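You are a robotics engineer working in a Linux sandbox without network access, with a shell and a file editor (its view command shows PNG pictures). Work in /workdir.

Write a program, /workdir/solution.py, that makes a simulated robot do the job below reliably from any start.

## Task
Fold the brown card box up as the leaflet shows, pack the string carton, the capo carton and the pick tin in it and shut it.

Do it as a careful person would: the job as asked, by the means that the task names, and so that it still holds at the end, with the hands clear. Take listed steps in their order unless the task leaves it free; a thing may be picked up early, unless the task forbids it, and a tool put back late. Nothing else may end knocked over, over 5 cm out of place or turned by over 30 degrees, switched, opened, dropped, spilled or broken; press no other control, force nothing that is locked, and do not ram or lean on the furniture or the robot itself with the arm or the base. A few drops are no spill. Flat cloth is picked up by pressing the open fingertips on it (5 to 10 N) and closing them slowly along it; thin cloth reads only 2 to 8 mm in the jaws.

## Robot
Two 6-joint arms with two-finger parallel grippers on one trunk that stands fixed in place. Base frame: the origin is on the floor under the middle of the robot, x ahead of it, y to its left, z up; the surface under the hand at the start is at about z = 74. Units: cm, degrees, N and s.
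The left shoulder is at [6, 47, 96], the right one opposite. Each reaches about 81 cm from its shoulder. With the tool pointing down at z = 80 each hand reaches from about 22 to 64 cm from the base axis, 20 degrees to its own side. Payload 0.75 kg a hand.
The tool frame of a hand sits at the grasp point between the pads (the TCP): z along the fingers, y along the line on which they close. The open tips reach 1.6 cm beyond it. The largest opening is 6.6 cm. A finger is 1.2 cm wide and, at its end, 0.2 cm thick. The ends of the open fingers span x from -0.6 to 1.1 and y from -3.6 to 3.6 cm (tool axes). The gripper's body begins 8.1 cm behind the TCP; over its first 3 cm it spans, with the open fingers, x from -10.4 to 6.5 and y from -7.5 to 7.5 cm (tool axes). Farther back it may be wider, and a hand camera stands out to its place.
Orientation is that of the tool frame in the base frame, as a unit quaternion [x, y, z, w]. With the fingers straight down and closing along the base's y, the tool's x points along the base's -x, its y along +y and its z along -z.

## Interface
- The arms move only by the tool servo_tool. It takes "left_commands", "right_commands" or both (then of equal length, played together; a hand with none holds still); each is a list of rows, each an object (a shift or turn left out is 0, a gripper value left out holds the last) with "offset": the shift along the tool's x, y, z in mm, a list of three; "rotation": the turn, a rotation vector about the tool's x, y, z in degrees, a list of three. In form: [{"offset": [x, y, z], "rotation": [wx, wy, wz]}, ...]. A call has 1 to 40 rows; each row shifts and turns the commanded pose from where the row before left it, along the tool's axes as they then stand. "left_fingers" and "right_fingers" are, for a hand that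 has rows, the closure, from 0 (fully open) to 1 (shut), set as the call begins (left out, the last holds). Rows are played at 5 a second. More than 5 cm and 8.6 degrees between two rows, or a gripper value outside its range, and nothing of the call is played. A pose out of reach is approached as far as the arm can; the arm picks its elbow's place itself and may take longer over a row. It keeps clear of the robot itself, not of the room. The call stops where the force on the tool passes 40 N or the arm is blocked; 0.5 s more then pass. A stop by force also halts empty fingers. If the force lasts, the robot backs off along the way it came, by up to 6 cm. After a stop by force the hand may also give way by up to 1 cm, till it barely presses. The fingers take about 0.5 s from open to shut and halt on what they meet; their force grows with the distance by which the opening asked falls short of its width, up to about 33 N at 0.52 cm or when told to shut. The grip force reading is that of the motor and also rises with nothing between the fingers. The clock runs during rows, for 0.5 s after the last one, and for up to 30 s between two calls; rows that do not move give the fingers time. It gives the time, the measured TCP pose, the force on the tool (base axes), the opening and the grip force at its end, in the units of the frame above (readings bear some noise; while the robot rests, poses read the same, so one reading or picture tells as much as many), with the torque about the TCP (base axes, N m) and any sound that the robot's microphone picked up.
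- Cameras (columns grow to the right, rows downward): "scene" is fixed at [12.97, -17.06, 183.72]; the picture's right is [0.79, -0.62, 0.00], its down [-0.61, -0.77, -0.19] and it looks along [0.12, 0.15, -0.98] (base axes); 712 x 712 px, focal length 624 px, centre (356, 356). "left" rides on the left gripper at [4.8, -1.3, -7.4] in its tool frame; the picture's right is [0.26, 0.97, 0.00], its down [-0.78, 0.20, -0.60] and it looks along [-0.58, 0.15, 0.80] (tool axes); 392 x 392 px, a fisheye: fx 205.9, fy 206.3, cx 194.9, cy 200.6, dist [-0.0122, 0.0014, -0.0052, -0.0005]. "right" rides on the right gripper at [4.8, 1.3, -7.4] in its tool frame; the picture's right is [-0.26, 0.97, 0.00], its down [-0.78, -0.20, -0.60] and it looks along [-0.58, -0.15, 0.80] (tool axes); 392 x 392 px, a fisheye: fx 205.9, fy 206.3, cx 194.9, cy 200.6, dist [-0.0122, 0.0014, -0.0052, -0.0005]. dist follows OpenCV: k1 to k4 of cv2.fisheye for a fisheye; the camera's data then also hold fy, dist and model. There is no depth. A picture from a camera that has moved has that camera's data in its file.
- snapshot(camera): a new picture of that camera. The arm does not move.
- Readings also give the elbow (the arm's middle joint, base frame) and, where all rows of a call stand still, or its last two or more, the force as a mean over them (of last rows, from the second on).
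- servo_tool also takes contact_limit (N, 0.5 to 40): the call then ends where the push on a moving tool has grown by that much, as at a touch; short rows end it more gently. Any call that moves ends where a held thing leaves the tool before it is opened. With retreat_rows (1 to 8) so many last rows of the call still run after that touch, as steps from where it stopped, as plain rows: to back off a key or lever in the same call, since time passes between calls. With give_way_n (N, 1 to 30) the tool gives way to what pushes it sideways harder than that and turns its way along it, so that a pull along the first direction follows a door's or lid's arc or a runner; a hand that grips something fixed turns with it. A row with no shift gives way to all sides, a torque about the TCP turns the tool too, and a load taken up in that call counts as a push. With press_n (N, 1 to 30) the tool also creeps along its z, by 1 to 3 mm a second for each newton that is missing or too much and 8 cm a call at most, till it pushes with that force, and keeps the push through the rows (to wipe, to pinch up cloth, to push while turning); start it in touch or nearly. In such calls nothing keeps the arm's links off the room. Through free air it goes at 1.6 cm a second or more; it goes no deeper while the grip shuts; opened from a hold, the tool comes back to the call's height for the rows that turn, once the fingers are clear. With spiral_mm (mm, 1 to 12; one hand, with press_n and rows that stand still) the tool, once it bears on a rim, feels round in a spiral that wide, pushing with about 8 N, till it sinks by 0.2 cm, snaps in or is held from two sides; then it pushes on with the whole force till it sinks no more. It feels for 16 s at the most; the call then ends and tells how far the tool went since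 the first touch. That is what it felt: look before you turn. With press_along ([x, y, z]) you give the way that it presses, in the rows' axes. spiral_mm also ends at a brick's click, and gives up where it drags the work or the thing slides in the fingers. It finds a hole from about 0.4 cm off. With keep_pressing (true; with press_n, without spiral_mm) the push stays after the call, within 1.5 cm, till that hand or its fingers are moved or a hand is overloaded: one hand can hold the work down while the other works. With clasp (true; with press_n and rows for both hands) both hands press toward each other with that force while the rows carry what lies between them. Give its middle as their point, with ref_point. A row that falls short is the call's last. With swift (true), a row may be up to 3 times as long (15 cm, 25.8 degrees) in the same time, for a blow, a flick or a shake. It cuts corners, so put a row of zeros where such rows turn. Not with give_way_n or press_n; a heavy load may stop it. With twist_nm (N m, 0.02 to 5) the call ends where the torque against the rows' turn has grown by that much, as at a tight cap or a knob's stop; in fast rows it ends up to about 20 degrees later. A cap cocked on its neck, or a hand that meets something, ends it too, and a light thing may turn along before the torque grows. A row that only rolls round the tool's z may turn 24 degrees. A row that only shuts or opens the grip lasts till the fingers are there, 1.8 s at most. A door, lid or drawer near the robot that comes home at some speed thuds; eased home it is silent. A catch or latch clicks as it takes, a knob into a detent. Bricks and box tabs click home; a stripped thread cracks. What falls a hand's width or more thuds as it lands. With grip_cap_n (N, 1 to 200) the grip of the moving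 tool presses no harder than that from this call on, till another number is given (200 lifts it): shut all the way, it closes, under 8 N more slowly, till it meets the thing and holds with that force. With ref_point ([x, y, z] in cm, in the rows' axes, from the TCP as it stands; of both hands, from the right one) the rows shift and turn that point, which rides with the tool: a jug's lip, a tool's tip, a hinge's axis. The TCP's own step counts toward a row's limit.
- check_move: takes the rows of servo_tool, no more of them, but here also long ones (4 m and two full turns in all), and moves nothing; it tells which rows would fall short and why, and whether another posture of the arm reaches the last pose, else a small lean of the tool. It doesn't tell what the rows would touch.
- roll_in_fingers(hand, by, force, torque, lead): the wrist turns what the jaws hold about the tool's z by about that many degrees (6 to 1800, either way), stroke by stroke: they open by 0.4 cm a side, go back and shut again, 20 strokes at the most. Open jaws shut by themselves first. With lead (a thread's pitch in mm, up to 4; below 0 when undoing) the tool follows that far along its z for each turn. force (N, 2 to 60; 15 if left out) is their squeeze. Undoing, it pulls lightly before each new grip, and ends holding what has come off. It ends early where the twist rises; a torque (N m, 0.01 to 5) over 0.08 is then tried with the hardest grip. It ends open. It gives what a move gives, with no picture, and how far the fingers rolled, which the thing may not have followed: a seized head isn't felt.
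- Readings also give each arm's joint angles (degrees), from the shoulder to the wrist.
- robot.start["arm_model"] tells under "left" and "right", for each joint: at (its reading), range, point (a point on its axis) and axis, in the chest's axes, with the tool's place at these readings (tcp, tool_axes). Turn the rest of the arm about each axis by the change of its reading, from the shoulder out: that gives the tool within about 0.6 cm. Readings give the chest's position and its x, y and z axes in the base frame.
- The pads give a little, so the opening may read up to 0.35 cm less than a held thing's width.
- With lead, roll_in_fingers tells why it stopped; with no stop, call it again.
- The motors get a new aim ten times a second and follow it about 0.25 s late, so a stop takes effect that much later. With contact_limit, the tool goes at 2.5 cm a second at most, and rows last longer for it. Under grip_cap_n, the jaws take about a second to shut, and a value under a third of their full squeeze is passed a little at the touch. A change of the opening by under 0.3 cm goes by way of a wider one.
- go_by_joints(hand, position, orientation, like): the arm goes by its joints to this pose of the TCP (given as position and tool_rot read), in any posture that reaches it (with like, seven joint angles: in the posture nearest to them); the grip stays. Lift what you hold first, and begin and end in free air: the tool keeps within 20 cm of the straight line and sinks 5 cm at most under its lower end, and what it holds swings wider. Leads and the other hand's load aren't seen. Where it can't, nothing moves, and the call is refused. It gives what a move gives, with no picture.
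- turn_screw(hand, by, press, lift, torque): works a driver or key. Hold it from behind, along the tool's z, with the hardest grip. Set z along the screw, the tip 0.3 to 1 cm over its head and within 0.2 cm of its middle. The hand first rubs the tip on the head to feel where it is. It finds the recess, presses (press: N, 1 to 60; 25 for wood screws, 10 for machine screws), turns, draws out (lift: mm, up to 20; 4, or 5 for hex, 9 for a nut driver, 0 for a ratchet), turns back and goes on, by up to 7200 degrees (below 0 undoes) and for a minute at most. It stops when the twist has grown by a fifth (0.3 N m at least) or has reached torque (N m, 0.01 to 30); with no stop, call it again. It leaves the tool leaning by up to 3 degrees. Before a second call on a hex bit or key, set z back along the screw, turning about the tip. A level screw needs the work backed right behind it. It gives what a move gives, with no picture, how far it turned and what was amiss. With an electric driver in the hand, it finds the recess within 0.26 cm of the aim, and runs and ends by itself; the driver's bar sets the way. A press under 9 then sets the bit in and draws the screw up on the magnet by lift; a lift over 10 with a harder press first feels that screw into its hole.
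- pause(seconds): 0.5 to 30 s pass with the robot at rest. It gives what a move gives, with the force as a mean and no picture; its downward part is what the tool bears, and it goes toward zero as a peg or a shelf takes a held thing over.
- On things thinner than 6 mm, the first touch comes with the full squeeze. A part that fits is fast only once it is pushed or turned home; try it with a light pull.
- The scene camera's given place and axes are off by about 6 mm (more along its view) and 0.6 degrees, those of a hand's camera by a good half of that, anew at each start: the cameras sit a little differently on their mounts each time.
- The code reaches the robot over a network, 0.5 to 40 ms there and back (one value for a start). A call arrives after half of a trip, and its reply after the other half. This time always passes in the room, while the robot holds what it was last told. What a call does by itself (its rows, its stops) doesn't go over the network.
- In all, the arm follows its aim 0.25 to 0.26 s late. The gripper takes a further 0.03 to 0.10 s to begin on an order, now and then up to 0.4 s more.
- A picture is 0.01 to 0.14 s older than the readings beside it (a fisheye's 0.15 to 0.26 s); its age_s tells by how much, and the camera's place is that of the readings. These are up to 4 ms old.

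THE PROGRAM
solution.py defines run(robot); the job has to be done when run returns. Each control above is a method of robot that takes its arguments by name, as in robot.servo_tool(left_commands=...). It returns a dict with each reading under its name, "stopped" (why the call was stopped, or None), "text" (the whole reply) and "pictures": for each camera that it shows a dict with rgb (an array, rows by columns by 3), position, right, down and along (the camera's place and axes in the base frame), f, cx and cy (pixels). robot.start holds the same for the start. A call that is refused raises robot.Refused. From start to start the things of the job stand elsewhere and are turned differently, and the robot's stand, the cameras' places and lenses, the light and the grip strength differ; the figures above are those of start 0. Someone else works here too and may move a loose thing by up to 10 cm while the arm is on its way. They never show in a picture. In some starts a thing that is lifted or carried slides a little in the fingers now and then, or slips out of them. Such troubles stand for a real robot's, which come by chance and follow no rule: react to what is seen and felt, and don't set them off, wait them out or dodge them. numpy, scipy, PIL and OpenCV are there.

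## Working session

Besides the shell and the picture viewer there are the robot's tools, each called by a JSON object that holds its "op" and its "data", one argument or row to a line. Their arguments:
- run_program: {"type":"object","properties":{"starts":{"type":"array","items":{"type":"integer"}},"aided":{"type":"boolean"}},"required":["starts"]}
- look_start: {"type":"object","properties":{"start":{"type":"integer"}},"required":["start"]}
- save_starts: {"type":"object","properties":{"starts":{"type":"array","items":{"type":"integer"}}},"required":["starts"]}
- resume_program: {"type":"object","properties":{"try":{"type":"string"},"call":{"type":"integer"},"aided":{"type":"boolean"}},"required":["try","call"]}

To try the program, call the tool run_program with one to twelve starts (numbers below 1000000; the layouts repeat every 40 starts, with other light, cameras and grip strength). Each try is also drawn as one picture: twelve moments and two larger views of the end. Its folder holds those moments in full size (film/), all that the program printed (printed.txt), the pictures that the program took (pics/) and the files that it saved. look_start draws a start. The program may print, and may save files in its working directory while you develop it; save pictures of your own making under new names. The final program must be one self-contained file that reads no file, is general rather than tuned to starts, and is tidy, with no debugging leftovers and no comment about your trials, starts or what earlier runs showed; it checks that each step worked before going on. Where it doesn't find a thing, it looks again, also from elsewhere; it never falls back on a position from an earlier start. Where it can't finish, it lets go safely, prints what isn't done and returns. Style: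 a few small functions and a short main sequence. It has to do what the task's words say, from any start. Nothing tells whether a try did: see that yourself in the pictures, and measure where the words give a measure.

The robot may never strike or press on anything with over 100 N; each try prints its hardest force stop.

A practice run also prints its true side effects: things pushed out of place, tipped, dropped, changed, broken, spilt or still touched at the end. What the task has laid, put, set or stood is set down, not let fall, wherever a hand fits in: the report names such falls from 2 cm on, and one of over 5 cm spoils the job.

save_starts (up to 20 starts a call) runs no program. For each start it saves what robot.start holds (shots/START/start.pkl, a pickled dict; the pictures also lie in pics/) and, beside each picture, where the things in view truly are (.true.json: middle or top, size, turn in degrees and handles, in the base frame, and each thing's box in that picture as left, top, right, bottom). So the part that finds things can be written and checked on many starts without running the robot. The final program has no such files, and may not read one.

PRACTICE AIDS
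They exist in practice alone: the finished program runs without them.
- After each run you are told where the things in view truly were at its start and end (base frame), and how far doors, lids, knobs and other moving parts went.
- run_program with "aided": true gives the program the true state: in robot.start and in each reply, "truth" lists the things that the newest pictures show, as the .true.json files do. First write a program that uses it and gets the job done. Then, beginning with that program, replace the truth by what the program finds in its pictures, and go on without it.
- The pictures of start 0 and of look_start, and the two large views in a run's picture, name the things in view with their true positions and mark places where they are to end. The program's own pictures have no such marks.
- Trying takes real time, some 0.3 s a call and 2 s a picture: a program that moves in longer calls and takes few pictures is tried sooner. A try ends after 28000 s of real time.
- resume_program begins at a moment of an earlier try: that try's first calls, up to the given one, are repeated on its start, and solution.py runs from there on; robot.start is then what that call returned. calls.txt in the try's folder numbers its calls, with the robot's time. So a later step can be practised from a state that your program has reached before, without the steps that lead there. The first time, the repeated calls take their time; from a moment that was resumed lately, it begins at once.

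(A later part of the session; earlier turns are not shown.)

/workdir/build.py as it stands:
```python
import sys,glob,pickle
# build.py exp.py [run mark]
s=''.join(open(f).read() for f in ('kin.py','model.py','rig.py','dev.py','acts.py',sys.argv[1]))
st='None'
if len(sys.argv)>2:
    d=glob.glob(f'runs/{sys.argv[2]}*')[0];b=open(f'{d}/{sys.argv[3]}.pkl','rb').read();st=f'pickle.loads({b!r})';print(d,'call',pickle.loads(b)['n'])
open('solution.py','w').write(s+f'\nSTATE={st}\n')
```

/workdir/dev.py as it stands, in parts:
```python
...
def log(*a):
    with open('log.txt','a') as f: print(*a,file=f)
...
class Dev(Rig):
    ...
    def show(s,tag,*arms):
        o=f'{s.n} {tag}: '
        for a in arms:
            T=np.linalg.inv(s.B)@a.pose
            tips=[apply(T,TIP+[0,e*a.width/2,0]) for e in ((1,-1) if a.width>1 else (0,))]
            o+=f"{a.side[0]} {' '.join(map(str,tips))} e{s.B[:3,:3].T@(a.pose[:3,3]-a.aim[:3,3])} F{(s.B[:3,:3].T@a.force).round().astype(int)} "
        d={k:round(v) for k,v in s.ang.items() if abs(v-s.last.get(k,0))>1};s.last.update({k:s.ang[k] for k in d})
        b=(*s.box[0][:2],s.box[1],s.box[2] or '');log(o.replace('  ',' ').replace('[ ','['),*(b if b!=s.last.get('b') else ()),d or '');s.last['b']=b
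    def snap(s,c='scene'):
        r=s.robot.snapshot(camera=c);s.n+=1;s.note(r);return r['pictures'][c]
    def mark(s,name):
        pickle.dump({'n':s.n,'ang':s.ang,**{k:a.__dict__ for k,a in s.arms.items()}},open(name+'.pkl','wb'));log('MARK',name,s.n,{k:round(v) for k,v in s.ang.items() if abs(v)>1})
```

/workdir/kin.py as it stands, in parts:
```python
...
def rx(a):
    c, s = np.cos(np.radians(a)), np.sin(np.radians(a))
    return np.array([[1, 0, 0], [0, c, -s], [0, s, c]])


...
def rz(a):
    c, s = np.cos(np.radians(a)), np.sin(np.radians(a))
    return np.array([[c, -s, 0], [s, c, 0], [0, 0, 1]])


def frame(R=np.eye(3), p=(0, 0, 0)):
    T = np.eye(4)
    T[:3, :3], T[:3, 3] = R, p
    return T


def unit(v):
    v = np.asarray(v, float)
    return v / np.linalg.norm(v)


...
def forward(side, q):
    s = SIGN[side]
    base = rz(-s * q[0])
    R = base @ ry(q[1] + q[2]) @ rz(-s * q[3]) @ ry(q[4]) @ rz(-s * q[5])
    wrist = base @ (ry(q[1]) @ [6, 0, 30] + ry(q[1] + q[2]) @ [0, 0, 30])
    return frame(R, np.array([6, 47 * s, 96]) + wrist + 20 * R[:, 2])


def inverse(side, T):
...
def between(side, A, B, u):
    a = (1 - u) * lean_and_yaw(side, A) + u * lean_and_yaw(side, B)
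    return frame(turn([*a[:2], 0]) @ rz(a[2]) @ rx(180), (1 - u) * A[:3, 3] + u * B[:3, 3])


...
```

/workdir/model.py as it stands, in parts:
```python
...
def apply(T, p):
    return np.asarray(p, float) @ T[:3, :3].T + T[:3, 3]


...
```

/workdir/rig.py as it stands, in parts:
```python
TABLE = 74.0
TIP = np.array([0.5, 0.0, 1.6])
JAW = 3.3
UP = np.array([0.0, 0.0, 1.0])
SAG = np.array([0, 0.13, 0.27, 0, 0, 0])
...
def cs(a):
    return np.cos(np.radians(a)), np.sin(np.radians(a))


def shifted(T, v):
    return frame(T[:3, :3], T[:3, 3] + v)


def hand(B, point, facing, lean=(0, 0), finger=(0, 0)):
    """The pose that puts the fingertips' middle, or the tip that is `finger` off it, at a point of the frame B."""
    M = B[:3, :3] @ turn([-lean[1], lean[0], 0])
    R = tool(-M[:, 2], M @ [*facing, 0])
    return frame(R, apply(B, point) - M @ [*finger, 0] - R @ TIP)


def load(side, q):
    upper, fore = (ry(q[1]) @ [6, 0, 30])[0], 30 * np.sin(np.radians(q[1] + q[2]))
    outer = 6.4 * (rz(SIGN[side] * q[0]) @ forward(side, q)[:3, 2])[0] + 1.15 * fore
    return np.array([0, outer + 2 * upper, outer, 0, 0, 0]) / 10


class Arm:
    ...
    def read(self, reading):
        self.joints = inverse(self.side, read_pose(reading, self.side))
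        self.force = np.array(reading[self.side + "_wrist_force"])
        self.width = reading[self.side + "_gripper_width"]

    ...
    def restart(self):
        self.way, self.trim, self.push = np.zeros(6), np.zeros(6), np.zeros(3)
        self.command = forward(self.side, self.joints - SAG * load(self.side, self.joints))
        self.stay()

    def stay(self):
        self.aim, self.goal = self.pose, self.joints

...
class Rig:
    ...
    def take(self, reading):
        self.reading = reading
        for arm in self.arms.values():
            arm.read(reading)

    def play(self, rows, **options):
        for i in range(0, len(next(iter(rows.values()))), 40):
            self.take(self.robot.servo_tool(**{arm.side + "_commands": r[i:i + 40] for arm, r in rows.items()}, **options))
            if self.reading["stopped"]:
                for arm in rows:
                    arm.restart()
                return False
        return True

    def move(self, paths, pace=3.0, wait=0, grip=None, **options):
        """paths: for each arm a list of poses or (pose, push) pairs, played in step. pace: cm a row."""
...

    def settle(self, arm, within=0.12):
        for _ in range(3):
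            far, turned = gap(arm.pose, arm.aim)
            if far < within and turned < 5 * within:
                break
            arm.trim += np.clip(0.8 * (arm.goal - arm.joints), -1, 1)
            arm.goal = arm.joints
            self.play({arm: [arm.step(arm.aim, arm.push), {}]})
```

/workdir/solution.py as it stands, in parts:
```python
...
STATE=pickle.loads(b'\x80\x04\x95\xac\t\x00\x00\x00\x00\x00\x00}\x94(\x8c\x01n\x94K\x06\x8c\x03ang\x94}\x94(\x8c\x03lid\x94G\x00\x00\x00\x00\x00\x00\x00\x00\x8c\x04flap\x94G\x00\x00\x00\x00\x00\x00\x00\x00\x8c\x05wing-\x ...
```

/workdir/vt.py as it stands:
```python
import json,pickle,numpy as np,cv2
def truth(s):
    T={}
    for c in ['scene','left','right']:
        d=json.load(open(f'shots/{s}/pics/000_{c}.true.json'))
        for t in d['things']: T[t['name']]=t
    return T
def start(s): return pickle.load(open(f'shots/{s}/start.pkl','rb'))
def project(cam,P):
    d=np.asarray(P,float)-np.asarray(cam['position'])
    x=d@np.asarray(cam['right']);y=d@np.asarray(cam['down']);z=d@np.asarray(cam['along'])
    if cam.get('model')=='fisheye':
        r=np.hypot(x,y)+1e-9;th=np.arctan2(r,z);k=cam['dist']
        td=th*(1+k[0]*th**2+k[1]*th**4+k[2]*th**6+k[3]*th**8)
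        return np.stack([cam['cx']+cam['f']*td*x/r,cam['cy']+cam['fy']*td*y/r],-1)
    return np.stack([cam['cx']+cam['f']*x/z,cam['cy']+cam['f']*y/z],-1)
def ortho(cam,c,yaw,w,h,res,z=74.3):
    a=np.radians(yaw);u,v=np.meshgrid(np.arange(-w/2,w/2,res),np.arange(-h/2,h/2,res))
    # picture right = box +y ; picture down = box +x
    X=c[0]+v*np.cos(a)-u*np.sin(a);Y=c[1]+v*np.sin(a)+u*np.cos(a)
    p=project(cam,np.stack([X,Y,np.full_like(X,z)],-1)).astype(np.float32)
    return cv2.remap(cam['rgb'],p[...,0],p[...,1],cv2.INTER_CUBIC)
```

```bash
cd /workdir
cat > acts.py <<'E'

def travel(g,goals,height=8,grip=None):
    def over(T):
        low=min(apply(T,TIP+[0,e*JAW,0])[2] for e in (1,-1))
        return shifted(T,max(0,TABLE+height-low)*UP)
    g.move({a:[over(a.aim),over(T),T] for a,T in goals.items()},grip=grip)
def press(g,goals,force):
    g.move({a:[(T,-3*UP)] for a,T in goals.items()},pace=0.4,wait=1)
    for a in goals: a.stay()
    g.move({a:[(a.aim,-force*UP)] for a in goals})
def rise(g,*arms,by=2):
    for a in arms: a.stay()
    g.move({a:[shifted(a.aim,by*UP)] for a in arms},pace=1)
def slide(g,C):
    B=g.B
    spots={g.L:((0,-4,.14),(0,-10)),g.R:((0,24,.14),(0,10))}
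    T=lambda B,a:hand(B,spots[a][0],(1,0),spots[a][1])
    travel(g,{a:shifted(T(B,a),UP) for a in spots},grip={a:1 for a in spots})
    press(g,{a:T(B,a) for a in spots},4);g.show('press',*spots)
    g.move({a:[(C@np.linalg.inv(B)@a.aim,-4*UP)] for a in spots},pace=0.7);g.show('slid',*spots)
    rise(g,*spots)
def hold(g,arm,spot,lean,force=10):
    T=hand(g.B,(*spot,0.2),(1,0),lean)
    travel(g,{arm:shifted(T,UP)},grip={arm:1})
    press(g,{arm:T},force);g.show('hold',arm)
def prise(g,arm,edge,out,facing,lean=2.5,roll=40):
    B=g.B;out=np.array(out,float);anchor=np.array(edge)-6.2*out
    T=hand(B,(*anchor,0.14),facing,lean*out,-JAW*out)
    travel(g,{arm:shifted(T,0.8*UP)},grip={arm:0});g.settle(arm)
    press(g,{arm:T},12);g.show('press',arm)
    g.move({arm:[(arm.aim,arm.push)]},grip={arm:1},grip_cap_n=15,wait=4);g.show(f'shut w{arm.width}',arm)
    arm.stay();half=arm.width/2
    foot=apply(np.linalg.inv(B)@arm.pose,TIP)-[*(half*out),0];foot[2]+=half*np.sin(np.radians(lean))
    g.move({arm:[(hand(B,foot,facing,-a*out,-half*out),-14*UP) for a in (roll/2,roll)]});g.show(f'roll w{arm.width}',arm)
    g.move({arm:[hand(B,foot+[0,0,1.5],facing,-roll*out,-half*out)]},pace=1,grip={arm:0},grip_cap_n=200)
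    g.move({arm:[hand(B,foot+[*(1.2*out),1.0],facing,(0,0),-JAW*out)]},pace=1.5);g.show('back',arm)
def fold(g,arm,hinge,out,facing,L,a0,a1,wait,bite=0.5):
    B=g.B;out=np.array(out,float);r=L-1.2
    def at(a,bite=0):
        c,s=cs(a)
        u,h=(L*c+0.14*s-bite,max(0.3,L*s-1.2)) if a<=90 else (r*c+0.14*s,r*s-0.14*c)
        return hand(B,(*(hinge+u*out),h),facing,(0,0),JAW*out)
    g.move({arm:[at(a0,-1),at(a0,bite)]},pace=0.5);g.show('bite',arm)
    for aa in ((a0+10,a0+20),(50,60,75,90),(105,120,135,a1)):
        g.move({arm:[at(a,bite*(90-a)/(90-a0)) for a in aa]},pace=0.7);g.show(f'fold {aa[-1]}',arm)
    g.move({arm:[arm.aim]},wait=int(wait*5));g.show('held',arm)
    g.move({arm:[at(a) for a in (135,120,105,90)]+[shifted(at(90,-1.5),3*UP)]},pace=1.5);g.show('let go',arm)
def ear(g,arm,s,e,a1,wait,facing,lean):
    B=g.B
    def at(a,h=3.5,r=4.3,off=0.85):
        c,sn=cs(a)
        return hand(B,(s*(9.65-r*sn+off*c),e*(8.31+r*c+off*sn),h),facing,lean)
    travel(g,{arm:at(-20)},grip={arm:1})
    for aa in ((0,20,40),(60,75,90),(105,120,135,a1)):
        g.move({arm:[at(a) for a in aa]},pace=1);g.show(f'ear {aa[-1]}',arm)
    g.move({arm:[arm.aim]},wait=int(wait*5));g.show('held',arm)
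    g.move({arm:[at(a) for a in (135,120,105,90,70)]+[at(65,7)]},pace=1.5);g.show('let go',arm)
E
cat > e11.py <<'E'
def run(robot):
    g=Dev(robot,STATE);L,R=g.L,g.R
    slide(g,frame(rz(180),[37,16,74.14]));g.show('after',L)
    g.mark('placed')
    for s in (-1,1):
        prise(g,L,(15*s,-3),(s,0),(0,1))
        hold(g,R,(0,5),(0,30))
        fold(g,L,np.array([9.65*s,-3]),(s,0),(0,1),5.35,18,152,6)
        g.snap()
        travel(g,{R:hand(g.B,(0,16,8),(1,0),(0,20))})
    g.mark('sides')
E
python3 build.py e11.py
```

```text
(no output)
```

{"op": "run_program", "data": {
  "starts": [21],
  "aided": true
}}

```text
start 21: the program crashed; ended at 67 s after 34 calls; force stops 0; side effects: order box right side is still touched; picture: runs/016_start21/film.png
truly, at the start (base frame, cm): brown card box middle [40.1, 16.6, 74.1], turned 164.0 degrees; string carton middle [37.9, -32.8, 74.8], turned -96.0 degrees; brown card box inside top [40.0, 16.4, 74.3], turned 164.0 degrees; capo carton middle [52.4, -17.4, 74.8], turned -3.0 degrees; pick tin middle [42.3, 43.7, 74.8], turned 119.0 degrees; brown card box lid middle [33.8, -4.7, 74.1], turned to 0.0 degrees (shut 90.0, open 0.0); brown card box lid flap middle [30.9, -14.6, 74.1], turned to 0.0 degrees (shut 90.0, open 0.0); brown card box left lid wing middle [44.6, -8.2, 74.1], turned to 0.0 degrees (shut 90.0, open 0.0); brown card box wall top middle [44.1, 30.3, 74.1], turned to -0.0 degrees (shut 90.0, open 0.0); brown card box front wall middle [43.2, 27.4, 74.1], turned to -0.0 degrees (shut 90.0, open 0.0); brown card box inner wall middle [44.9, 33.1, 74.1], turned to -0.0 degrees (shut 90.0, open 0.0); brown card box right lid wing middle [22.9, -1.8, 74.1], turned to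 0.0 degrees (shut 90.0, open 0.0); brown card box back wall middle [36.9, 5.7, 74.1], turned to -0.0 degrees (shut 90.0, open 0.0); brown card box right front ear middle [31.4, 30.8, 74.1], turned to -0.0 degrees (shut 90.0, open 0.0); brown card box left front ear middle [55.0, 23.9, 74.1], turned to -0.0 degrees (shut 90.0, open 0.0); brown card box left back ear middle [48.7, 2.3, 74.1], turned to 0.0 degrees (shut 90.0, open 0.0)
truly, at the end (base frame, cm): brown card box middle [34.7, 18.5, 74.2], turned 175.0 degrees; string carton middle [37.9, -32.8, 74.8], turned -96.0 degrees; brown card box inside top [34.7, 18.4, 74.3], turned 175.0 degrees; capo carton middle [52.4, -17.4, 74.8], turned -3.0 degrees; pick tin middle [42.3, 43.7, 74.8], turned 119.0 degrees; brown card box right side middle [22.5, 19.6, 74.1], turned to -0.0 degrees (shut 90.0, open 0.0); brown card box right front ear middle [23.5, 30.8, 74.2], turned to 0.1 degrees (shut 90.0, open 0.0); brown card box lid middle [32.8, -3.5, 74.2], turned to -0.0 degrees (shut 90.0, open 0.0); brown card box back wall middle [33.7, 7.2, 74.2], turned to 0.0 degrees (shut 90.0, open 0.0); brown card box left lid wing middle [44.0, -4.9, 74.2], turned to 0.2 degrees (shut 90.0, open 0.0); brown card box front wall middle [35.8, 29.8, 74.2], turned to 0.0 degrees (shut 90.0, open 0.0); brown card box left back ear middle [46.0, 6.2, 74.2], turned to 0.3 degrees (shut 90.0, open 0.0); brown card box wall top middle [36.0, 32.8, 74.2], turned to -0.0 degrees (shut 90.0, open 0.0); brown card box right back ear middle [21.5, 8.4, 74.2], turned to 0.1 degrees (shut 90.0, open 0.0); brown card box lid flap middle [31.9, -13.8, 74.2], turned to 0.2 degrees (shut 90.0, open 0.0); brown card box inner wall middle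 [36.3, 35.7, 74.2], turned to -0.0 degrees (shut 90.0, open 0.0)
truly, parts that move: brown card box lid turns from 90 (shut) to 0 (open) degrees: 0 at the start, -0.2 to 0 on the way, -0 at the end; brown card box lid flap turns from 90 (shut) to 0 (open) degrees: 0 at the start, 0 to 0.2 on the way, 0.2 at the end; brown card box left lid wing turns from 90 (shut) to 0 (open) degrees: 0 at the start, 0 to 0.2 on the way, 0.2 at the end; brown card box wall top turns from 90 (shut) to 0 (open) degrees: -0 at the start, -0 to -0 on the way, -0 at the end; brown card box front wall turns from 90 (shut) to 0 (open) degrees: -0 at the start, -0 to 0.1 on the way, 0 at the end; brown card box inner wall turns from 90 (shut) to 0 (open) degrees: -0 at the start, -0 to -0 on the way, -0 at the end; brown card box right lid wing turns from 90 (shut) to 0 (open) degrees: 0 at the start, 0 to 0.1 on the way, 0.1 at the end; brown card box back wall turns from 90 (shut) to 0 (open) degrees: -0 at the start, -0 to 0.2 on the way, 0 at the end
Traceback (most recent call last):
  File "solution.py", line 385, in run
    prise(g,L,(15*s,-3),(s,0),(0,1))
    ~~~~~^^^^^^^^^^^^^^^^^^^^^^^^^^^
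  File "solution.py", line 356, in prise
    g.move({arm:[(hand(B,foot,facing,-a*out,-half*out),-14*UP) for a in (roll/2,roll)]});g.show(f'roll w{arm.width}',arm)
    ~~~~~~^^^^^^^^^^^^^^^^^^^^^^^^^^^^^^^^^^^^^^^^^^^^^^^^^^^^^^^^^^^^^^^^^^^^^^^^^^^^^^
  File "solution.py", line 270, in move
    return self.play(rows, **options)
           ~~~~~~~~~^^^^^^^^^^^^^^^^^
  File "solution.py", line 249, in play
    self.take(self.robot.servo_tool(**{arm.side + "_commands": r[i:i + 40] for arm, r in rows.items()}, **options))
              ~~~~~~~~~~~~~~~~~~~~~^^^^^^^^^^^^^^^^^^^^^^^^^^^^^^^^^^^^^^^^^^^^^^^^^^^^^^^^^^^^^^^^^^^^^^^^^^^^^^^
Refused: row 1 steps farther than a row can; nothing moved
```

```bash
cd /workdir && ./L
```

```text
3 press: l [0.34 -3.92 0.41] e[0.01 0.  0. ] F[-3 0 15] r [0.11 24.34 0.12] e[-0.  0.  -0.01] F[1 2 14]  40.1 16.6 164.0  
4 slid: l [2.94 -3.09 0.43] e[-0.39 -0.31 0.02] F[-8 1 1] r [-0.31 24.29 0.11] e[1.44 -0.73 -0.03] F[9 5 12]  39.5 16.6 170.0  
5 after: l [3.34 -3.23 2.12] e[0.36 -0.03 -0.3 ] F[-1 0 -5]  39.5 16.5 170.0  
MARK placed 5 {}
11 press: l [-9.01 -2.93 0.49] [-15.53 -2.92  0.22] e[-0.03 0.01 0. ] F[11 -5 18]  
12 shut w6.04: l [-9.14 -2.99 0.49] [-15.17 -3.07  0.22] e[-0.04 0.01 0. ] F[5 -2 18]  39.6 16.5 170.0  
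  ! 13 left hand out of reach, approached as far as the arm can: row 8 (row 8: joint 6 at its end (1 is at the shoulder); short by 0.2 cm and 5.0 degrees)
13 roll w0.0: l [-10.4  -3.16  1.09] e[0.32 -0.12 -1.23] F[1 1 1]  40.2 16.4 170.0  
15 back: l [-11.02 -2.78  1.15] [-17.57 -2.69  0.6 ] e[-0.21 -0.01 -0.62] F[12 -5 2]  39.1 16.5 171.0  
18 hold: r [0.07 5.3 0.14] e[-0.03 -0.11 -0.02] F[1 6 16]  39.3 16.8 171.0  
19 bite: l [-8.58 -2.99 0.76] [-15.16 -3.08  0.32] e[-0.86 -0.17 0.08] F[-17  5 -4]  39.2 16.9 172.0  {'side-': 2}
20 fold 38: l [-7.51 -2.47 2.16] [-14.06 -2.4  1.62] e[-0.23 0.18 -0.21] F[-8 3 -3]  39.0 17.0 173.0  
21 fold 90: l [-4.16 -2.56 4.54] [-10.71 -2.49  3.97] e[-0.68 0.18 0.1 ] F[-10  4 -4]  
22 fold 152: l [-0.04 -2.8  2.46] [-6.6 -2.74 1.85] e[-0.32 0.02 0.08] F[-6 3 -2]  
23 held: l [0.07 -2.82 2.45] [-6.48 -2.75 1.84] e[-0.2  0.  0.07] F[-5 3 -2]  
24 let go: l [-6.  -2.43 8.33] [-12.56 -2.35  7.84] e[-1.01 0.26 0.93] F[7 -3 0]  
32 press: l [17.17 -3.96 1.09] [10.61 -3.83 0.4 ] e[1.3 -0.73 0.28] F[-6 3 10]  37.5 17.3 172.0  
33 shut w0.01: l [11.28 -4.04 0.37] e[1.72 -1.21 -0.09] F[-2 2 6]  34.7 18.5 175.0  
```

```bash
cd /workdir && python3 - <<'E'
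s=open('rig.py').read()
s=s.replace('''            if self.reading["stopped"]:
''','''            if self.reading["stopped"] or "out of reach" in self.reading["text"]:
''')
open('rig.py','w').write(s)
s=open('acts.py').read()
a=s.index('def slide');b=s.index('def hold')
s=s[:a]+'''def slide(g,C):
    B=g.B
    spots={g.L:((0,-4,.14),(0,-10)),g.R:((0,24,.14),(0,10))}
    T=lambda B,a:hand(B,spots[a][0],(1,0),spots[a][1])
    travel(g,{a:shifted(T(B,a),UP) for a in spots},grip={a:1 for a in spots})
    press(g,{a:T(B,a) for a in spots},9);g.show('press',*spots)
    goal={a:C@np.linalg.inv(B)@a.aim for a in spots}
    for i in range(10):
        d={a:(goal[a]-a.pose)[:3,3]*[1,1,0] for a in spots};far=max(map(np.linalg.norm,d.values()))
        if far<0.5: break
        u=min(1,3/far)
        for a in spots: a.stay()
        g.move({a:[(frame(between(a.side,a.aim,goal[a],u)[:3,:3],a.aim[:3,3]+u*d[a]),-9*UP+4*d[a]/max(1,np.linalg.norm(d[a])))] for a in spots},pace=0.7);g.show('slid',*spots)
    for a in spots: a.stay()
    g.move({a:[(a.aim,-5*UP)] for a in spots})
    rise(g,*spots)
'''+s[b:]
s=s.replace("press(g,{arm:T},12)","press(g,{arm:T},16)").replace("grip_cap_n=15","grip_cap_n=12")
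s=s.replace("""    g.move({arm:[(hand(B,foot,facing,-a*out,-half*out),-14*UP) for a in (roll/2,roll)]});g.show(f'roll w{arm.width}',arm)
""","""    for a in (0,5,12,25,roll):
        g.move({arm:[(hand(B,foot,facing,-a*out,-half*out),-16*UP)]});g.show(f'roll {a} w{arm.width}',arm)
        if arm.width<4: break
""").replace("facing,-roll*out,","facing,-a*out,")
s=s.replace("def fold(g,arm,hinge,out,facing,L,a0,a1,wait,bite=0.5):","def fold(g,arm,hinge,out,facing,lean,L,a0,a1,wait,bite=0.5):").replace("h),facing,(0,0),JAW*out)","h),facing,lean,JAW*out)").replace("max(0.3,L*s-1.2)","max(0.5,L*s-1.1)")
open('acts.py','w').write(s)
E
cat > e11.py <<'E'
def joints_to(g,arm,T):
    q=inverse(arm.side,T)-arm.offset;C=forward(arm.side,q)
    g.take(g.robot.go_by_joints(hand=arm.side,position=list(C[:3,3]),orientation=list(Rot.from_matrix(C[:3,:3]).as_quat())))
    log('by joints',arm.side,'t',g.reading['t'],'dq',arm.joints-q,'sag',SAG*load(arm.side,q),'dp',(forward(arm.side,arm.joints)-C)[:3,3])
    return C
def run(robot):
    g=Dev(robot,STATE);L,R=g.L,g.R
    for a,p in ((L,(36,25,92)),(R,(36,-10,92)),(L,(45,15,92)),(R,(30,-20,92))):
        C=joints_to(g,a,frame(rz(180)@rx(180),p));a.restart()
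        for d in ([3,3,3],[-3,-3,-3]):
            g.move({a:[shifted(a.aim,d)]});log('  err',a.joints-a.goal,(a.pose-a.aim)[:3,3])
    slide(g,frame(rz(180),[37,16,74.14]));g.show('after',L)
    g.mark('placed')
    for s in (-1,1):
        for lean in (2.5,3.3):
            prise(g,L,(15*s,-3),(s,0),(0,-1),lean)
            if g.ang['side'+'-+'[s>0]]>8: break
        else: continue
        hold(g,R,(-3*s,5),(0,30))
        fold(g,L,np.array([9.65*s,-3]),(s,0),(0,-1),(0,-15),5.35,18,152,6)
        g.snap()
        travel(g,{R:hand(g.B,(0,16,8),(1,0),(0,20))})
    g.mark('sides')
E
python3 build.py e11.py
```

```text
(no output)
```

{"op": "run_program", "data": {
  "starts": [21],
  "aided": true
}}

```text
start 21: the program ran to its end; ended at 100 s after 69 calls; force stops 0; side effects: none; picture: runs/017_start21/film.png
truly, at the start (base frame, cm): brown card box middle [40.1, 16.6, 74.1], turned 164.0 degrees; string carton middle [37.9, -32.8, 74.8], turned -96.0 degrees; brown card box inside top [40.0, 16.4, 74.3], turned 164.0 degrees; capo carton middle [52.4, -17.4, 74.8], turned -3.0 degrees; pick tin middle [42.3, 43.7, 74.8], turned 119.0 degrees; brown card box lid middle [33.8, -4.7, 74.1], turned to 0.0 degrees (shut 90.0, open 0.0); brown card box lid flap middle [30.9, -14.6, 74.1], turned to 0.0 degrees (shut 90.0, open 0.0); brown card box left lid wing middle [44.6, -8.2, 74.1], turned to 0.0 degrees (shut 90.0, open 0.0); brown card box wall top middle [44.1, 30.3, 74.1], turned to -0.0 degrees (shut 90.0, open 0.0); brown card box front wall middle [43.2, 27.4, 74.1], turned to -0.0 degrees (shut 90.0, open 0.0); brown card box inner wall middle [44.9, 33.1, 74.1], turned to -0.0 degrees (shut 90.0, open 0.0); brown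 card box right lid wing middle [22.9, -1.8, 74.1], turned to 0.0 degrees (shut 90.0, open 0.0); brown card box back wall middle [36.9, 5.7, 74.1], turned to -0.0 degrees (shut 90.0, open 0.0); brown card box right front ear middle [31.4, 30.8, 74.1], turned to -0.0 degrees (shut 90.0, open 0.0); brown card box left front ear middle [55.0, 23.9, 74.1], turned to -0.0 degrees (shut 90.0, open 0.0); brown card box left back ear middle [48.7, 2.3, 74.1], turned to 0.0 degrees (shut 90.0, open 0.0)
truly, at the end (base frame, cm): brown card box middle [36.7, 16.3, 74.1], turned 177.0 degrees; string carton middle [37.9, -32.8, 74.8], turned -96.0 degrees; brown card box inside top [36.7, 16.1, 74.3], turned 177.0 degrees; capo carton middle [52.4, -17.4, 74.8], turned -3.0 degrees; pick tin middle [42.3, 43.7, 74.8], turned 119.0 degrees; brown card box right side middle [24.4, 16.9, 74.2], turned to 0.1 degrees (shut 90.0, open 0.0); brown card box lid middle [35.6, -5.8, 74.1], turned to -0.0 degrees (shut 90.0, open 0.0); brown card box lid flap middle [35.1, -16.1, 74.2], turned to 0.3 degrees (shut 90.0, open 0.0); brown card box right front ear middle [25.0, 28.2, 74.2], turned to 0.2 degrees (shut 90.0, open 0.0); brown card box left lid wing middle [46.8, -6.7, 74.2], turned to 0.3 degrees (shut 90.0, open 0.0); brown card box right back ear middle [23.9, 5.7, 74.2], turned to 0.2 degrees (shut 90.0, open 0.0); brown card box right lid wing middle [24.4, -5.6, 74.2], turned to 0.2 degrees (shut 90.0, open 0.0); brown card box back wall middle [36.2, 5.0, 74.1], turned to -0.0 degrees (shut 90.0, open 0.0); brown card box front wall middle [37.3, 27.6, 74.2], turned to 0.0 degrees (shut 90.0, open 0.0); brown card box left back ear middle [48.5, 4.4, 74.2], turned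 to 0.0 degrees (shut 90.0, open 0.0); brown card box wall top middle [37.5, 30.6, 74.2], turned to -0.0 degrees (shut 90.0, open 0.0)
truly, parts that move: brown card box lid turns from 90 (shut) to 0 (open) degrees: 0 at the start, 0 to 0 on the way, -0 at the end; brown card box lid flap turns from 90 (shut) to 0 (open) degrees: 0 at the start, 0 to 0.3 on the way, 0.3 at the end; brown card box left lid wing turns from 90 (shut) to 0 (open) degrees: 0 at the start, 0 to 0.3 on the way, 0.3 at the end; brown card box wall top turns from 90 (shut) to 0 (open) degrees: -0 at the start, -0 to -0 on the way, -0 at the end; brown card box front wall turns from 90 (shut) to 0 (open) degrees: -0 at the start, -0 to 0.2 on the way, 0 at the end; brown card box inner wall turns from 90 (shut) to 0 (open) degrees: -0 at the start, -0 to -0 on the way, -0 at the end; brown card box right lid wing turns from 90 (shut) to 0 (open) degrees: 0 at the start, 0 to 0.2 on the way, 0.2 at the end; brown card box back wall turns from 90 (shut) to 0 (open) degrees: -0 at the start, -0 to -0 on the way, -0 at the end
```

```bash
cd /workdir && ./L
```

```text
by joints left t 1.2 dq [-0.17  1.43 -0.08  0.03  0.23 -0.53] sag [0.   0.68 0.84 0.   0.   0.  ] dp [-0.06  0.17 -0.88]
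  err [ 0.2  -0.77  0.85 -0.05 -0.25  0.5 ] [-0.35  0.07  0.1 ]
  err [ 0.43 -0.44  0.1   0.08  0.02  0.4 ] [-0.2  -0.23  0.24]
by joints right t 4.0 dq [ 0.01  0.44 -0.1  -0.09  0.28  0.34] sag [0.   0.92 0.89 0.   0.   0.  ] dp [-0.04 -0.07 -0.31]
  err [ 0.05  0.67  0.98  0.1  -0.59 -0.35] [-0.19 -0.11 -1.11]
  err [-0.16  0.73  0.36  0.15 -0.21 -0.21] [-0.04 -0.18 -0.79]
by joints left t 7.4 dq [-0.29  0.21  1.62  0.11 -0.53 -0.2 ] sag [0.   0.99 0.91 0.   0.   0.  ] dp [-0.32  0.53 -1.  ]
  err [ 0.25  0.72 -0.62 -0.38  0.4   0.35] [ 0.03 -0.13 -0.31]
  err [ 0.6   0.93 -1.15 -0.17  0.51  0.3 ] [-0.08 -0.54 -0.24]
by joints right t 10.6 dq [ 0.33  1.47 -0.14  0.11  0.15  0.17] sag [0.   0.64 0.83 0.   0.   0.  ] dp [-0.23  0.1  -0.85]
  err [-0.16 -0.87  1.36 -0.07 -0.65 -0.01] [-0.2  -0.43 -0.06]
  err [-0.35 -0.01 -0.41 -0.1   0.51 -0.07] [ 0.23 -0.12  0.2 ]
15 press: l [-0.02 -3.92 0.41] e[-0.01 -0.  -0. ] F[8 -2 21] r [-0.21 24.48 0.13] e[-0.  0.02 -0.01] F[-2 -5 14]  40.1 16.6 164.0  
16 slid: l [1.15 -3.73 0.44] e[-0.46 -0.12 0.04] F[-10 -1  7] r [-0.72 24.51 0.13] e[0.65 0.12 0. ] F[10 5 13]  39.2 16.2 170.0  
17 slid: l [1.53 -3.61 0.42] e[-0.5 -0.01 -0.02] F[-10  1  7] r [-0.84 24.58 0.11] e[0.74 0.01 -0.02] F[11 6 15]  38.6 16.1 173.0  
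18 slid: l [1.58 -3.62 0.39] e[-0.43 -0.01 -0.03] F[-7 2 7] r [-0.78 24.59 0.12] e[0.66 0.01 0.01] F[5 -1 14]  
19 slid: l [1.58 -3.62 0.39] e[-0.43 -0.01 0. ] F[-8 1 8] r [-0.78 24.59 0.12] e[0.66 0.01 0. ] F[5 -1 13]  
20 slid: l [1.57 -3.62 0.39] e[-0.43 -0.01 0. ] F[-8 0 7] r [-0.78 24.59 0.12] e[0.66 0.01 0. ] F[5 -1 13]  
21 slid: l [1.57 -3.62 0.39] e[-0.43 -0.01 0. ] F[-7 1 7] r [-0.78 24.59 0.12] e[0.66 0.01 0. ] F[5 -1 14]  
22 slid: l [1.57 -3.62 0.4 ] e[-0.43 -0.01 0. ] F[-8 1 7] r [-0.78 24.59 0.12] e[0.66 0.01 0. ] F[5 -1 15]  
23 slid: l [1.59 -3.61 0.4 ] e[-0.41 0.  0.01] F[-9 2 6] r [-0.78 24.6  0.12] e[0.65 0.01 -0. ] F[10 5 14]  
24 slid: l [1.63 -3.62 0.4 ] e[-0.38 -0.  -0. ] F[-6 2 6] r [-0.84 24.57 0.13] e[0.6 -0.02 0.01] F[6 3 14]  38.6 16.1 174.0  
25 slid: l [1.64 -3.63 0.4 ] e[-0.35 -0.01 -0. ] F[-5 1 4] r [-0.72 24.57 0.13] e[0.58 -0.02 -0. ] F[7 2 14]  
27 after: l [2.03 -3.76 1.86] e[0.44 -0.1 -0.55] F[1 -2 -4]  38.5 16.1 174.0  
MARK placed 27 {}
32 press: l [-15.38 -2.96  0.2 ] [-8.78 -2.98 0.46] e[0.  -0.02 0. ] F[-8 4 22]  
33 shut w6.24: l [-15.1  -2.95  0.21] [-8.86 -2.98 0.46] e[0.01 -0.03 0.01] F[-7 3 24]  38.6 16.1 174.0  
34 roll 0 w6.2: l [-15.07 -2.95  0.5 ] [-8.87 -2.98 0.47] e[0.03 0.  0.01] F[-6 2 13]  {'side-': 3}
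35 roll 5 w6.18: l [-15.  -2.97  1. ] [-8.85 -2.99 0.46] e[0.04 -0.02 -0.02] F[-9 4 12]  {'side-': 9}
36 roll 12 w4.24: l [-13.29 -2.99  1.28] [-9.12 -2.99 0.47] e[0.68 -0.02 -0.24] F[1 0 16]  {'side-': 1}
37 roll 25 w0.81: l [-9.47 -3.1  0.72] e[1.13 -0.01 -1.06] F[-1 2 5]  39.6 16.0 173.0  
39 back: l [-17.45 -2.5  1.38] [-10.9  -2.72  1.37] e[-0.01 -0.15 -0.1 ] F[11 -7 2]  37.9 16.2 176.0  
45 press: l [-15.4  -2.86  0.19] [-8.96 -2.88 0.5 ] e[-0.02 -0.01 -0.01] F[1 -1 21]  
46 shut w5.93: l [-15.11 -2.96  0.2 ] [-9.19 -2.94 0.45] e[-0.1 -0.03 -0.02] F[-7 3 20]  38.0 16.2 176.0  
47 roll 0 w5.92: l [-15.13 -2.95  0.45] [-9.21 -2.93 0.46] e[-0.02 -0.01 -0.04] F[-9 4 9]  {'side-': 4}
48 roll 5 w5.89: l [-15.04 -2.98  0.97] [-9.17 -2.95 0.46] e[0.03 -0.03 -0.04] F[-10  4  9]  {'side-': 10}
49 roll 12 w3.95: l [-13.76 -3.09  1.27] [-9.89 -3.05 0.49] e[0.54 -0.1 -0.23] F[-3 2 10]  37.7 16.2 176.0  {'side-': 2}
51 back: l [-18.3  -2.58  1.59] [-11.72 -2.73  1.59] e[0.04 -0.05 0.09] F[11 -5 2]  36.7 16.3 177.0  
  ! 56 left hand out of reach, approached as far as the arm can: row 1 (row 1: the arm would meet the robot's body; short by 0.8 cm and 1.0 degrees)
57 press: l [8.57 -2.99 0.91] [15.15 -2.96 0.6 ] e[-0.  0.01 0.01] F[-6 4 2]  
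58 shut w0.0: l [11.88 -2.97 0.76] e[0.02 0.01 0.02] F[-3 2 1]  
59 roll 0 w0.0: l [12.49 -3.21 0.53] e[0.61 -0.22 -0.24] F[3 -4 2]  
  ! 61 left hand out of reach, approached as far as the arm can: row 2 (row 2: the arm would meet the robot's body; short by 0.8 cm and 0.0 degrees)
61 back: l [9.89 -2.41 2.94] [16.48 -2.45 2.83] e[0. 0. 0.] F[-5 5 -4]  
  ! 63 left hand out of reach, approached as far as the arm can: row 1 (row 1: the arm would meet the robot's body; short by 0.6 cm and 1.0 degrees)
  ! 64 left hand out of reach, approached as far as the arm can: row 1 (row 1: the arm would meet the robot's body; short by 0.7 cm and 0.0 degrees)
65 press: l [9.05 -3.13 1.16] [15.63 -3.1  0.77] e[0.01 -0.01 -0.01] F[0 0 3]  
66 shut w0.05: l [12.27 -3.09 0.94] e[-0.06 0.01 -0.04] F[0 1 2]  
67 roll 0 w0.05: l [12.49 -3.33 0.68] e[0.23 -0.21 -0.27] F[4 -5 2]  
  ! 69 left hand out of reach, approached as far as the arm can: row 2 (row 2: the arm would meet the robot's body; short by 0.8 cm and 0.0 degrees)
69 back: l [9.94 -2.44 2.99] [16.49 -2.45 2.88] e[0. 0. 0.] F[-5 5 -3]  
MARK sides 69 {'side-': 2}
```

```bash
cd /workdir && python3 - <<'E'
s=open('rig.py').read()
s=s.replace('''    def settle(self''','''    def swing(self, arm, aim):
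        """Go by the joints; the robot's commanded pose is then known exactly."""
        q = inverse(arm.side, aim) - arm.offset
        command = forward(arm.side, q - SAG * load(arm.side, q))
        self.take(self.robot.go_by_joints(hand=arm.side, position=list(command[:3, 3]),
                                          orientation=list(Rot.from_matrix(command[:3, :3]).as_quat())))
        arm.restart()
        arm.command, arm.aim, arm.goal = command, aim, q

    def settle(self''')
open('rig.py','w').write(s)
E
cat > e12.py <<'E'
def drag(g,arm,spot,d,force,grip):
    T=hand(g.B,(*spot,.14),(1,0));d=np.array([*d,0.])
    travel(g,{arm:shifted(T,UP)},height=1,grip={arm:grip});press(g,{arm:T},force);g.show(f'== drag {force} {grip}',arm)
    T=arm.aim
    for u in (.5,1): g.move({arm:[(shifted(T,u*d),-force*UP+0.5*force*unit(d))]},pace=0.5);g.show('slid',arm)
    arm.stay();g.move({arm:[(arm.aim,-5*UP)]});rise(g,arm)
def pinch(g,arm,edge,out,facing,cap,lean,rolls,pace,name):
    log('==',cap,lean,pace)
    B=g.B;out=np.array(out,float);anchor=np.array(edge)-6.2*out
    T=hand(B,(*anchor,0.14),facing,lean*out,-JAW*out)
    travel(g,{arm:shifted(T,0.8*UP)},height=1.2,grip={arm:0});g.settle(arm)
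    press(g,{arm:T},16)
    g.move({arm:[(arm.aim,arm.push)]},grip={arm:1},grip_cap_n=cap,wait=5);g.show(f'shut w{arm.width} f{g.reading[arm.side+"_finger_force"]}',arm)
    g.snap(arm.side)
    arm.stay();half=arm.width/2
    foot=apply(np.linalg.inv(B)@arm.pose,TIP)-[*(half*out),0];foot[2]+=half*np.sin(np.radians(lean))
    for a in rolls:
        g.move({arm:[(hand(B,foot,facing,-a*out,-half*out),-22*UP)]},pace=pace);g.show(f'roll {a} w{arm.width} {g.ang[name]} M{np.array(g.reading[arm.side+"_moment"])@B[:3,1]:.2f}',arm)
        if arm.width<4.5: break
    g.move({arm:[hand(B,foot+[0,0,1.5],facing,-a*out,-half*out)]},pace=1,grip={arm:0},grip_cap_n=200)
    g.move({arm:[hand(B,foot+[*(1.2*out),1.2],facing,(0,0),-JAW*out)]},pace=1.5);log('rest',g.ang[name])
    return g.ang[name]>5
def run(robot):
    g=Dev(robot,STATE);L,R=g.L,g.R
    g.swing(L,frame(rz(180)@rx(180),(38,18,90)));g.swing(R,frame(rz(180)@rx(180),(32,-22,90)))
    drag(g,L,(0,2),(-4,0),8,1);drag(g,L,(0,2),(4,0),8,0);drag(g,L,(0,2),(-3,0),16,1)
    g.mark('placed')
    for v in ((12,2.5,(0,2,4,6,8,10,12,14,16,19,22,26,30,35,40),.3),(18,2.5,(0,4,8,12,16,22,30,40),.3)):
        if pinch(g,L,(-15,-3),(-1,0),(0,-1),*v,'side-'): break
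    g.mark('prised')
E
python3 build.py e12.py
```

```text
(no output)
```

{"op": "run_program", "data": {
  "starts": [21],
  "aided": true
}}

```text
start 21: the program ran to its end; ended at 66 s after 44 calls; force stops 0; side effects: none; picture: runs/018_start21/film.png
truly, at the start (base frame, cm): brown card box middle [40.1, 16.6, 74.1], turned 164.0 degrees; string carton middle [37.9, -32.8, 74.8], turned -96.0 degrees; brown card box inside top [40.0, 16.4, 74.3], turned 164.0 degrees; capo carton middle [52.4, -17.4, 74.8], turned -3.0 degrees; pick tin middle [42.3, 43.7, 74.8], turned 119.0 degrees; brown card box lid middle [33.8, -4.7, 74.1], turned to 0.0 degrees (shut 90.0, open 0.0); brown card box lid flap middle [30.9, -14.6, 74.1], turned to 0.0 degrees (shut 90.0, open 0.0); brown card box left lid wing middle [44.6, -8.2, 74.1], turned to 0.0 degrees (shut 90.0, open 0.0); brown card box wall top middle [44.1, 30.3, 74.1], turned to -0.0 degrees (shut 90.0, open 0.0); brown card box front wall middle [43.2, 27.4, 74.1], turned to -0.0 degrees (shut 90.0, open 0.0); brown card box inner wall middle [44.9, 33.1, 74.1], turned to -0.0 degrees (shut 90.0, open 0.0); brown card box right lid wing middle [22.9, -1.8, 74.1], turned to 0.0 degrees (shut 90.0, open 0.0); brown card box back wall middle [36.9, 5.7, 74.1], turned to -0.0 degrees (shut 90.0, open 0.0); brown card box right front ear middle [31.4, 30.8, 74.1], turned to -0.0 degrees (shut 90.0, open 0.0); brown card box left front ear middle [55.0, 23.9, 74.1], turned to -0.0 degrees (shut 90.0, open 0.0); brown card box left back ear middle [48.7, 2.3, 74.1], turned to 0.0 degrees (shut 90.0, open 0.0)
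truly, at the end (base frame, cm): brown card box middle [36.4, 16.2, 74.2], turned 166.0 degrees; string carton middle [37.9, -32.8, 74.8], turned -96.0 degrees; brown card box inside top [36.4, 16.0, 74.3], turned 166.0 degrees; capo carton middle [52.4, -17.4, 74.8], turned -3.0 degrees; pick tin middle [42.3, 43.7, 74.8], turned 119.0 degrees; brown card box left side middle [48.4, 13.2, 74.5], turned to 7.3 degrees (shut 90.0, open 0.0); brown card box left front ear middle [51.0, 24.1, 74.5], turned to 0.0 degrees (shut 90.0, open 0.0); brown card box left back ear middle [45.6, 2.3, 74.5], turned to 0.2 degrees (shut 90.0, open 0.0); brown card box front wall middle [39.1, 27.1, 74.2], turned to 0.0 degrees (shut 90.0, open 0.0); brown card box lid flap middle [28.6, -15.4, 74.2], turned to 0.0 degrees (shut 90.0, open 0.0); brown card box wall top middle [39.9, 30.0, 74.2], turned to -0.0 degrees (shut 90.0, open 0.0); brown card box back wall middle [33.7, 5.2, 74.2], turned to -0.0 degrees (shut 90.0, open 0.0); brown card box inner wall middle [40.6, 32.9, 74.2], turned to -0.0 degrees (shut 90.0, open 0.0); brown card box lid middle [31.1, -5.3, 74.1], turned to 0.0 degrees (shut 90.0, open 0.0); brown card box left lid wing middle [42.0, -8.4, 74.2], turned to 0.2 degrees (shut 90.0, open 0.0); leaflet middle [74.7, 4.2, 87.3], turned -91.0 degrees
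truly, parts that move: brown card box lid turns from 90 (shut) to 0 (open) degrees: 0 at the start, -0.1 to 0 on the way, 0 at the end; brown card box lid flap turns from 90 (shut) to 0 (open) degrees: 0 at the start, 0 to 0 on the way, 0 at the end; brown card box left lid wing turns from 90 (shut) to 0 (open) degrees: 0 at the start, 0 to 0.2 on the way, 0.2 at the end; brown card box wall top turns from 90 (shut) to 0 (open) degrees: -0 at the start, -0 to -0 on the way, -0 at the end; brown card box front wall turns from 90 (shut) to 0 (open) degrees: -0 at the start, -0 to 0.3 on the way, 0 at the end; brown card box inner wall turns from 90 (shut) to 0 (open) degrees: -0 at the start, -0 to -0 on the way, -0 at the end; brown card box right lid wing turns from 90 (shut) to 0 (open) degrees: 0 at the start, 0 to 0 on the way, 0 at the end; brown card box back wall turns from 90 (shut) to 0 (open) degrees: -0 at the start, -0 to 0.1 on the way, -0 at the end
```

```bash
cd /workdir && ./L
```

```text
5 == drag 8 1: l [-0.24 2.12 0.45] e[-0.01 0.01 -0. ] F[8 -6 15]  40.1 16.6 164.0  
6 slid: l [-0.  2.14 0.46] e[-0.1  0.02 0.02] F[-8 0 6]  38.4 16.5 164.0  
7 slid: l [0.22 2.16 0.45] e[-0.13 0.1  0.01] F[-9 1 2]  36.6 16.4 165.0  
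12 == drag 8 0: l [-0.17 -1.36 0.45] [-0.13 5.19 0.44] e[-0.01 0.01 -0. ] F[9 -5 14]  36.5 16.3 165.0  
13 slid: l [-0.26 -1.38 0.45] [-0.14 5.2  0.44] e[-0.04 0.33 -0. ] F[11 -2 13]  38.4 16.0 165.0  
14 slid: l [-0.24 -1.33 0.47] [-0.18 5.25 0.45] e[-0.01 0.28 0.01] F[11 -2 13]  40.4 16.1 164.0  
19 == drag 16 1: l [-0.1  2.04 0.47] e[-0.01 -0.01 0. ] F[0 0 24]  
20 slid: l [-0.04 1.98 0.45] e[0.18 0.07 -0.02] F[-9 -1 14]  38.7 16.0 165.0  
21 slid: l [0.03 1.98 0.45] e[0.03 0.11 -0.02] F[-11  1 13]  37.4 15.9 165.0  
MARK placed 23 {}
== 12 2.5 0.3
30 shut w6.11 f10.3: l [-15.19 -2.78  0.19] [-9.09 -2.79 0.46] e[0.08 -0.01 -0.02] F[0 -1 25]  
32 roll 0 w6.05 2.9 M-0.67: l [-15.13 -2.76  0.44] [-9.08 -2.77 0.45] e[0.04 0.02 -0.02] F[-8 2 17]  {'side-': 3}
33 roll 2 w6.06 5.2 M-0.71: l [-15.11 -2.8  0.67] [-9.05 -2.81 0.47] e[0.06 -0.02 0.01] F[-9 2 18]  {'side-': 5}
34 roll 4 w6.06 7.4 M-0.65: l [-15.09 -2.81  0.88] [-9.04 -2.81 0.49] e[0.06 -0.03 0.02] F[-8 2 18]  {'side-': 7}
35 roll 6 w6.03 9.7 M-0.74: l [-15.06 -2.79  1.08] [-9.06 -2.8  0.48] e[0.06 -0.02 0. ] F[-6 1 20]  {'side-': 10}
36 roll 8 w6.04 11.8 M-0.70: l [-15.02 -2.84  1.29] [-9.03 -2.83 0.5 ] e[0.07 -0.05 0.01] F[-8 1 17]  {'side-': 12}
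37 roll 10 w6.03 14.4 M-0.79: l [-14.95 -2.81  1.5 ] [-9.01 -2.82 0.46] e[0.11 -0.03 -0.01] F[-7 2 18]  {'side-': 14}
38 roll 12 w5.99 16.8 M-0.70: l [-14.89 -2.83  1.7 ] [-9.02 -2.84 0.47] e[0.12 -0.05 -0.01] F[-7 2 18]  {'side-': 17}
39 roll 14 w5.97 18.8 M-0.74: l [-14.8  -2.83  1.89] [-9.  -2.83 0.47] e[0.14 -0.04 -0.02] F[-6 2 18]  {'side-': 19}
40 roll 16 w5.93 21.2 M-0.61: l [-14.72 -2.83  2.11] [-9.01 -2.83 0.5 ] e[0.15 -0.04 0.01] F[-7 3 17]  {'side-': 21}
41 roll 19 w5.9 24.4 M-0.67: l [-14.58 -2.84  2.39] [-8.99 -2.84 0.51] e[0.19 -0.05 -0. ] F[-6 2 18]  {'side-': 24}
42 roll 22 w2.39 7.3 M-0.24: l [-11.71 -2.89  1.31] [-9.47 -2.9  0.48] e[1.06 -0.03 -0.7 ] F[3 -2 19]  37.6 15.8 165.0  {'side-': 7}
rest 7.3
MARK prised 44 {'side-': 7}
```

```bash
cd /workdir
python3 - <<'E'
from vt import *
for s in range(40):
    T=truth(s);b=T.get('brown card box');l=T.get('leaflet')
    f=lambda n:tuple(round(v) for v in T[n]['centre'][:2]) if n in T else None
    print(s,f('brown card box'),b and round(b['yaw']%360),'leaf',l and (l['centre'][:2],l['yaw']),f('string carton'),f('capo carton'),f('pick tin'))
print(l)
E
```

```text
0 (39, 9) 173 leaf None (43, -36) (39, -47) (27, 33)
1 (42, 3) 157 leaf None (35, -42) (63, -30) (44, 36)
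2 (44, -2) 190 leaf None (67, -39) (38, -46) (48, 29)
3 (44, 6) 160 leaf None (38, -42) (56, -35) (35, 37)
4 (42, 8) 169 leaf None (51, -34) (67, -21) (33, 36)
5 (34, 4) 158 leaf None (34, -38) (48, -43) (25, 46)
6 (32, -3) 163 leaf None (37, -53) (46, -34) (26, 22)
7 (36, 4) 170 leaf None (35, -40) (53, -31) (37, 47)
8 (30, 13) 196 leaf None (48, -28) (59, -16) (31, 44)
9 (39, 4) 165 leaf None (39, -42) (51, -30) (46, 32)
10 (34, 17) 179 leaf None (38, -41) (45, -22) (25, 45)
11 (42, 5) 179 leaf None (41, -38) (53, -52) (37, 37)
12 (31, 1) 215 leaf None (29, -37) (45, -50) (32, 29)
13 (34, 1) 178 leaf ([61.1, -4.8], -93.0) (34, -49) (60, -41) (40, 28)
14 (36, -6) 348 leaf None (46, -42) (45, -32) (24, 38)
15 (31, 12) 175 leaf None (31, -48) (42, -28) (34, 46)
16 (45, 5) 168 leaf None (37, -42) (52, -40) (48, 36)
17 (33, -3) 166 leaf None (30, -47) (50, -31) (29, 29)
18 (28, 2) 183 leaf None (27, -51) (48, -31) (36, 32)
19 (31, 19) 189 leaf ([61.0, 8.1], -94.0) (36, -24) (50, -24) (40, 52)
20 (44, 0) 174 leaf None (28, -39) (45, -47) (44, 38)
21 (40, 17) 164 leaf None (38, -33) (52, -17) (42, 44)
22 (36, -4) 143 leaf None (40, -42) (55, -22) (36, 33)
23 (46, 8) 155 leaf None (53, -42) (54, -24) (70, 40)
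24 (42, 11) 163 leaf None (46, -46) (25, -45) (36, 43)
25 (34, 3) 357 leaf None (33, -28) (52, -24) (30, 44)
26 (30, -6) 204 leaf None (23, -53) (29, -43) (36, 20)
27 (48, 10) 146 leaf None (52, -26) (52, -37) (42, 40)
28 (38, 9) 143 leaf None (46, -31) (51, -20) (40, 38)
29 (38, 22) 163 leaf None (54, -20) (52, -8) (54, 45)
30 (32, 2) 174 leaf ([64.6, -12.3], -88.0) (30, -41) (46, -42) (25, 31)
31 (37, 19) 199 leaf None (37, -28) (56, -34) (48, 48)
32 (36, 6) 168 leaf None (37, -41) (51, -27) (31, 35)
33 (43, 6) 142 leaf None (42, -32) (33, -40) (51, 42)
34 (46, 1) 158 leaf None (45, -37) (38, -52) (36, 36)
35 (32, 0) 180 leaf None (32, -48) (52, -35) (48, 25)
36 (32, 3) 194 leaf None (60, -33) (42, -39) (32, 32)
37 (41, 8) 183 leaf None (31, -30) (47, -39) (56, 34)
38 (43, -4) 160 leaf None (36, -46) (61, -34) (56, 42)
39 (37, 0) 199 leaf None (24, -56) (36, -48) (27, 27)
None
```

```bash
cd /workdir && python3 - <<'E'
import cv2,numpy as np
from vt import *
ims=[np.hstack([start(s)['pictures'][c]['rgb'] for s in (32,3,14,27)]) for c in ('left','right')]
cv2.imwrite('v/a.png',np.vstack(ims)[...,::-1])
E
```

```text
(no output)
```

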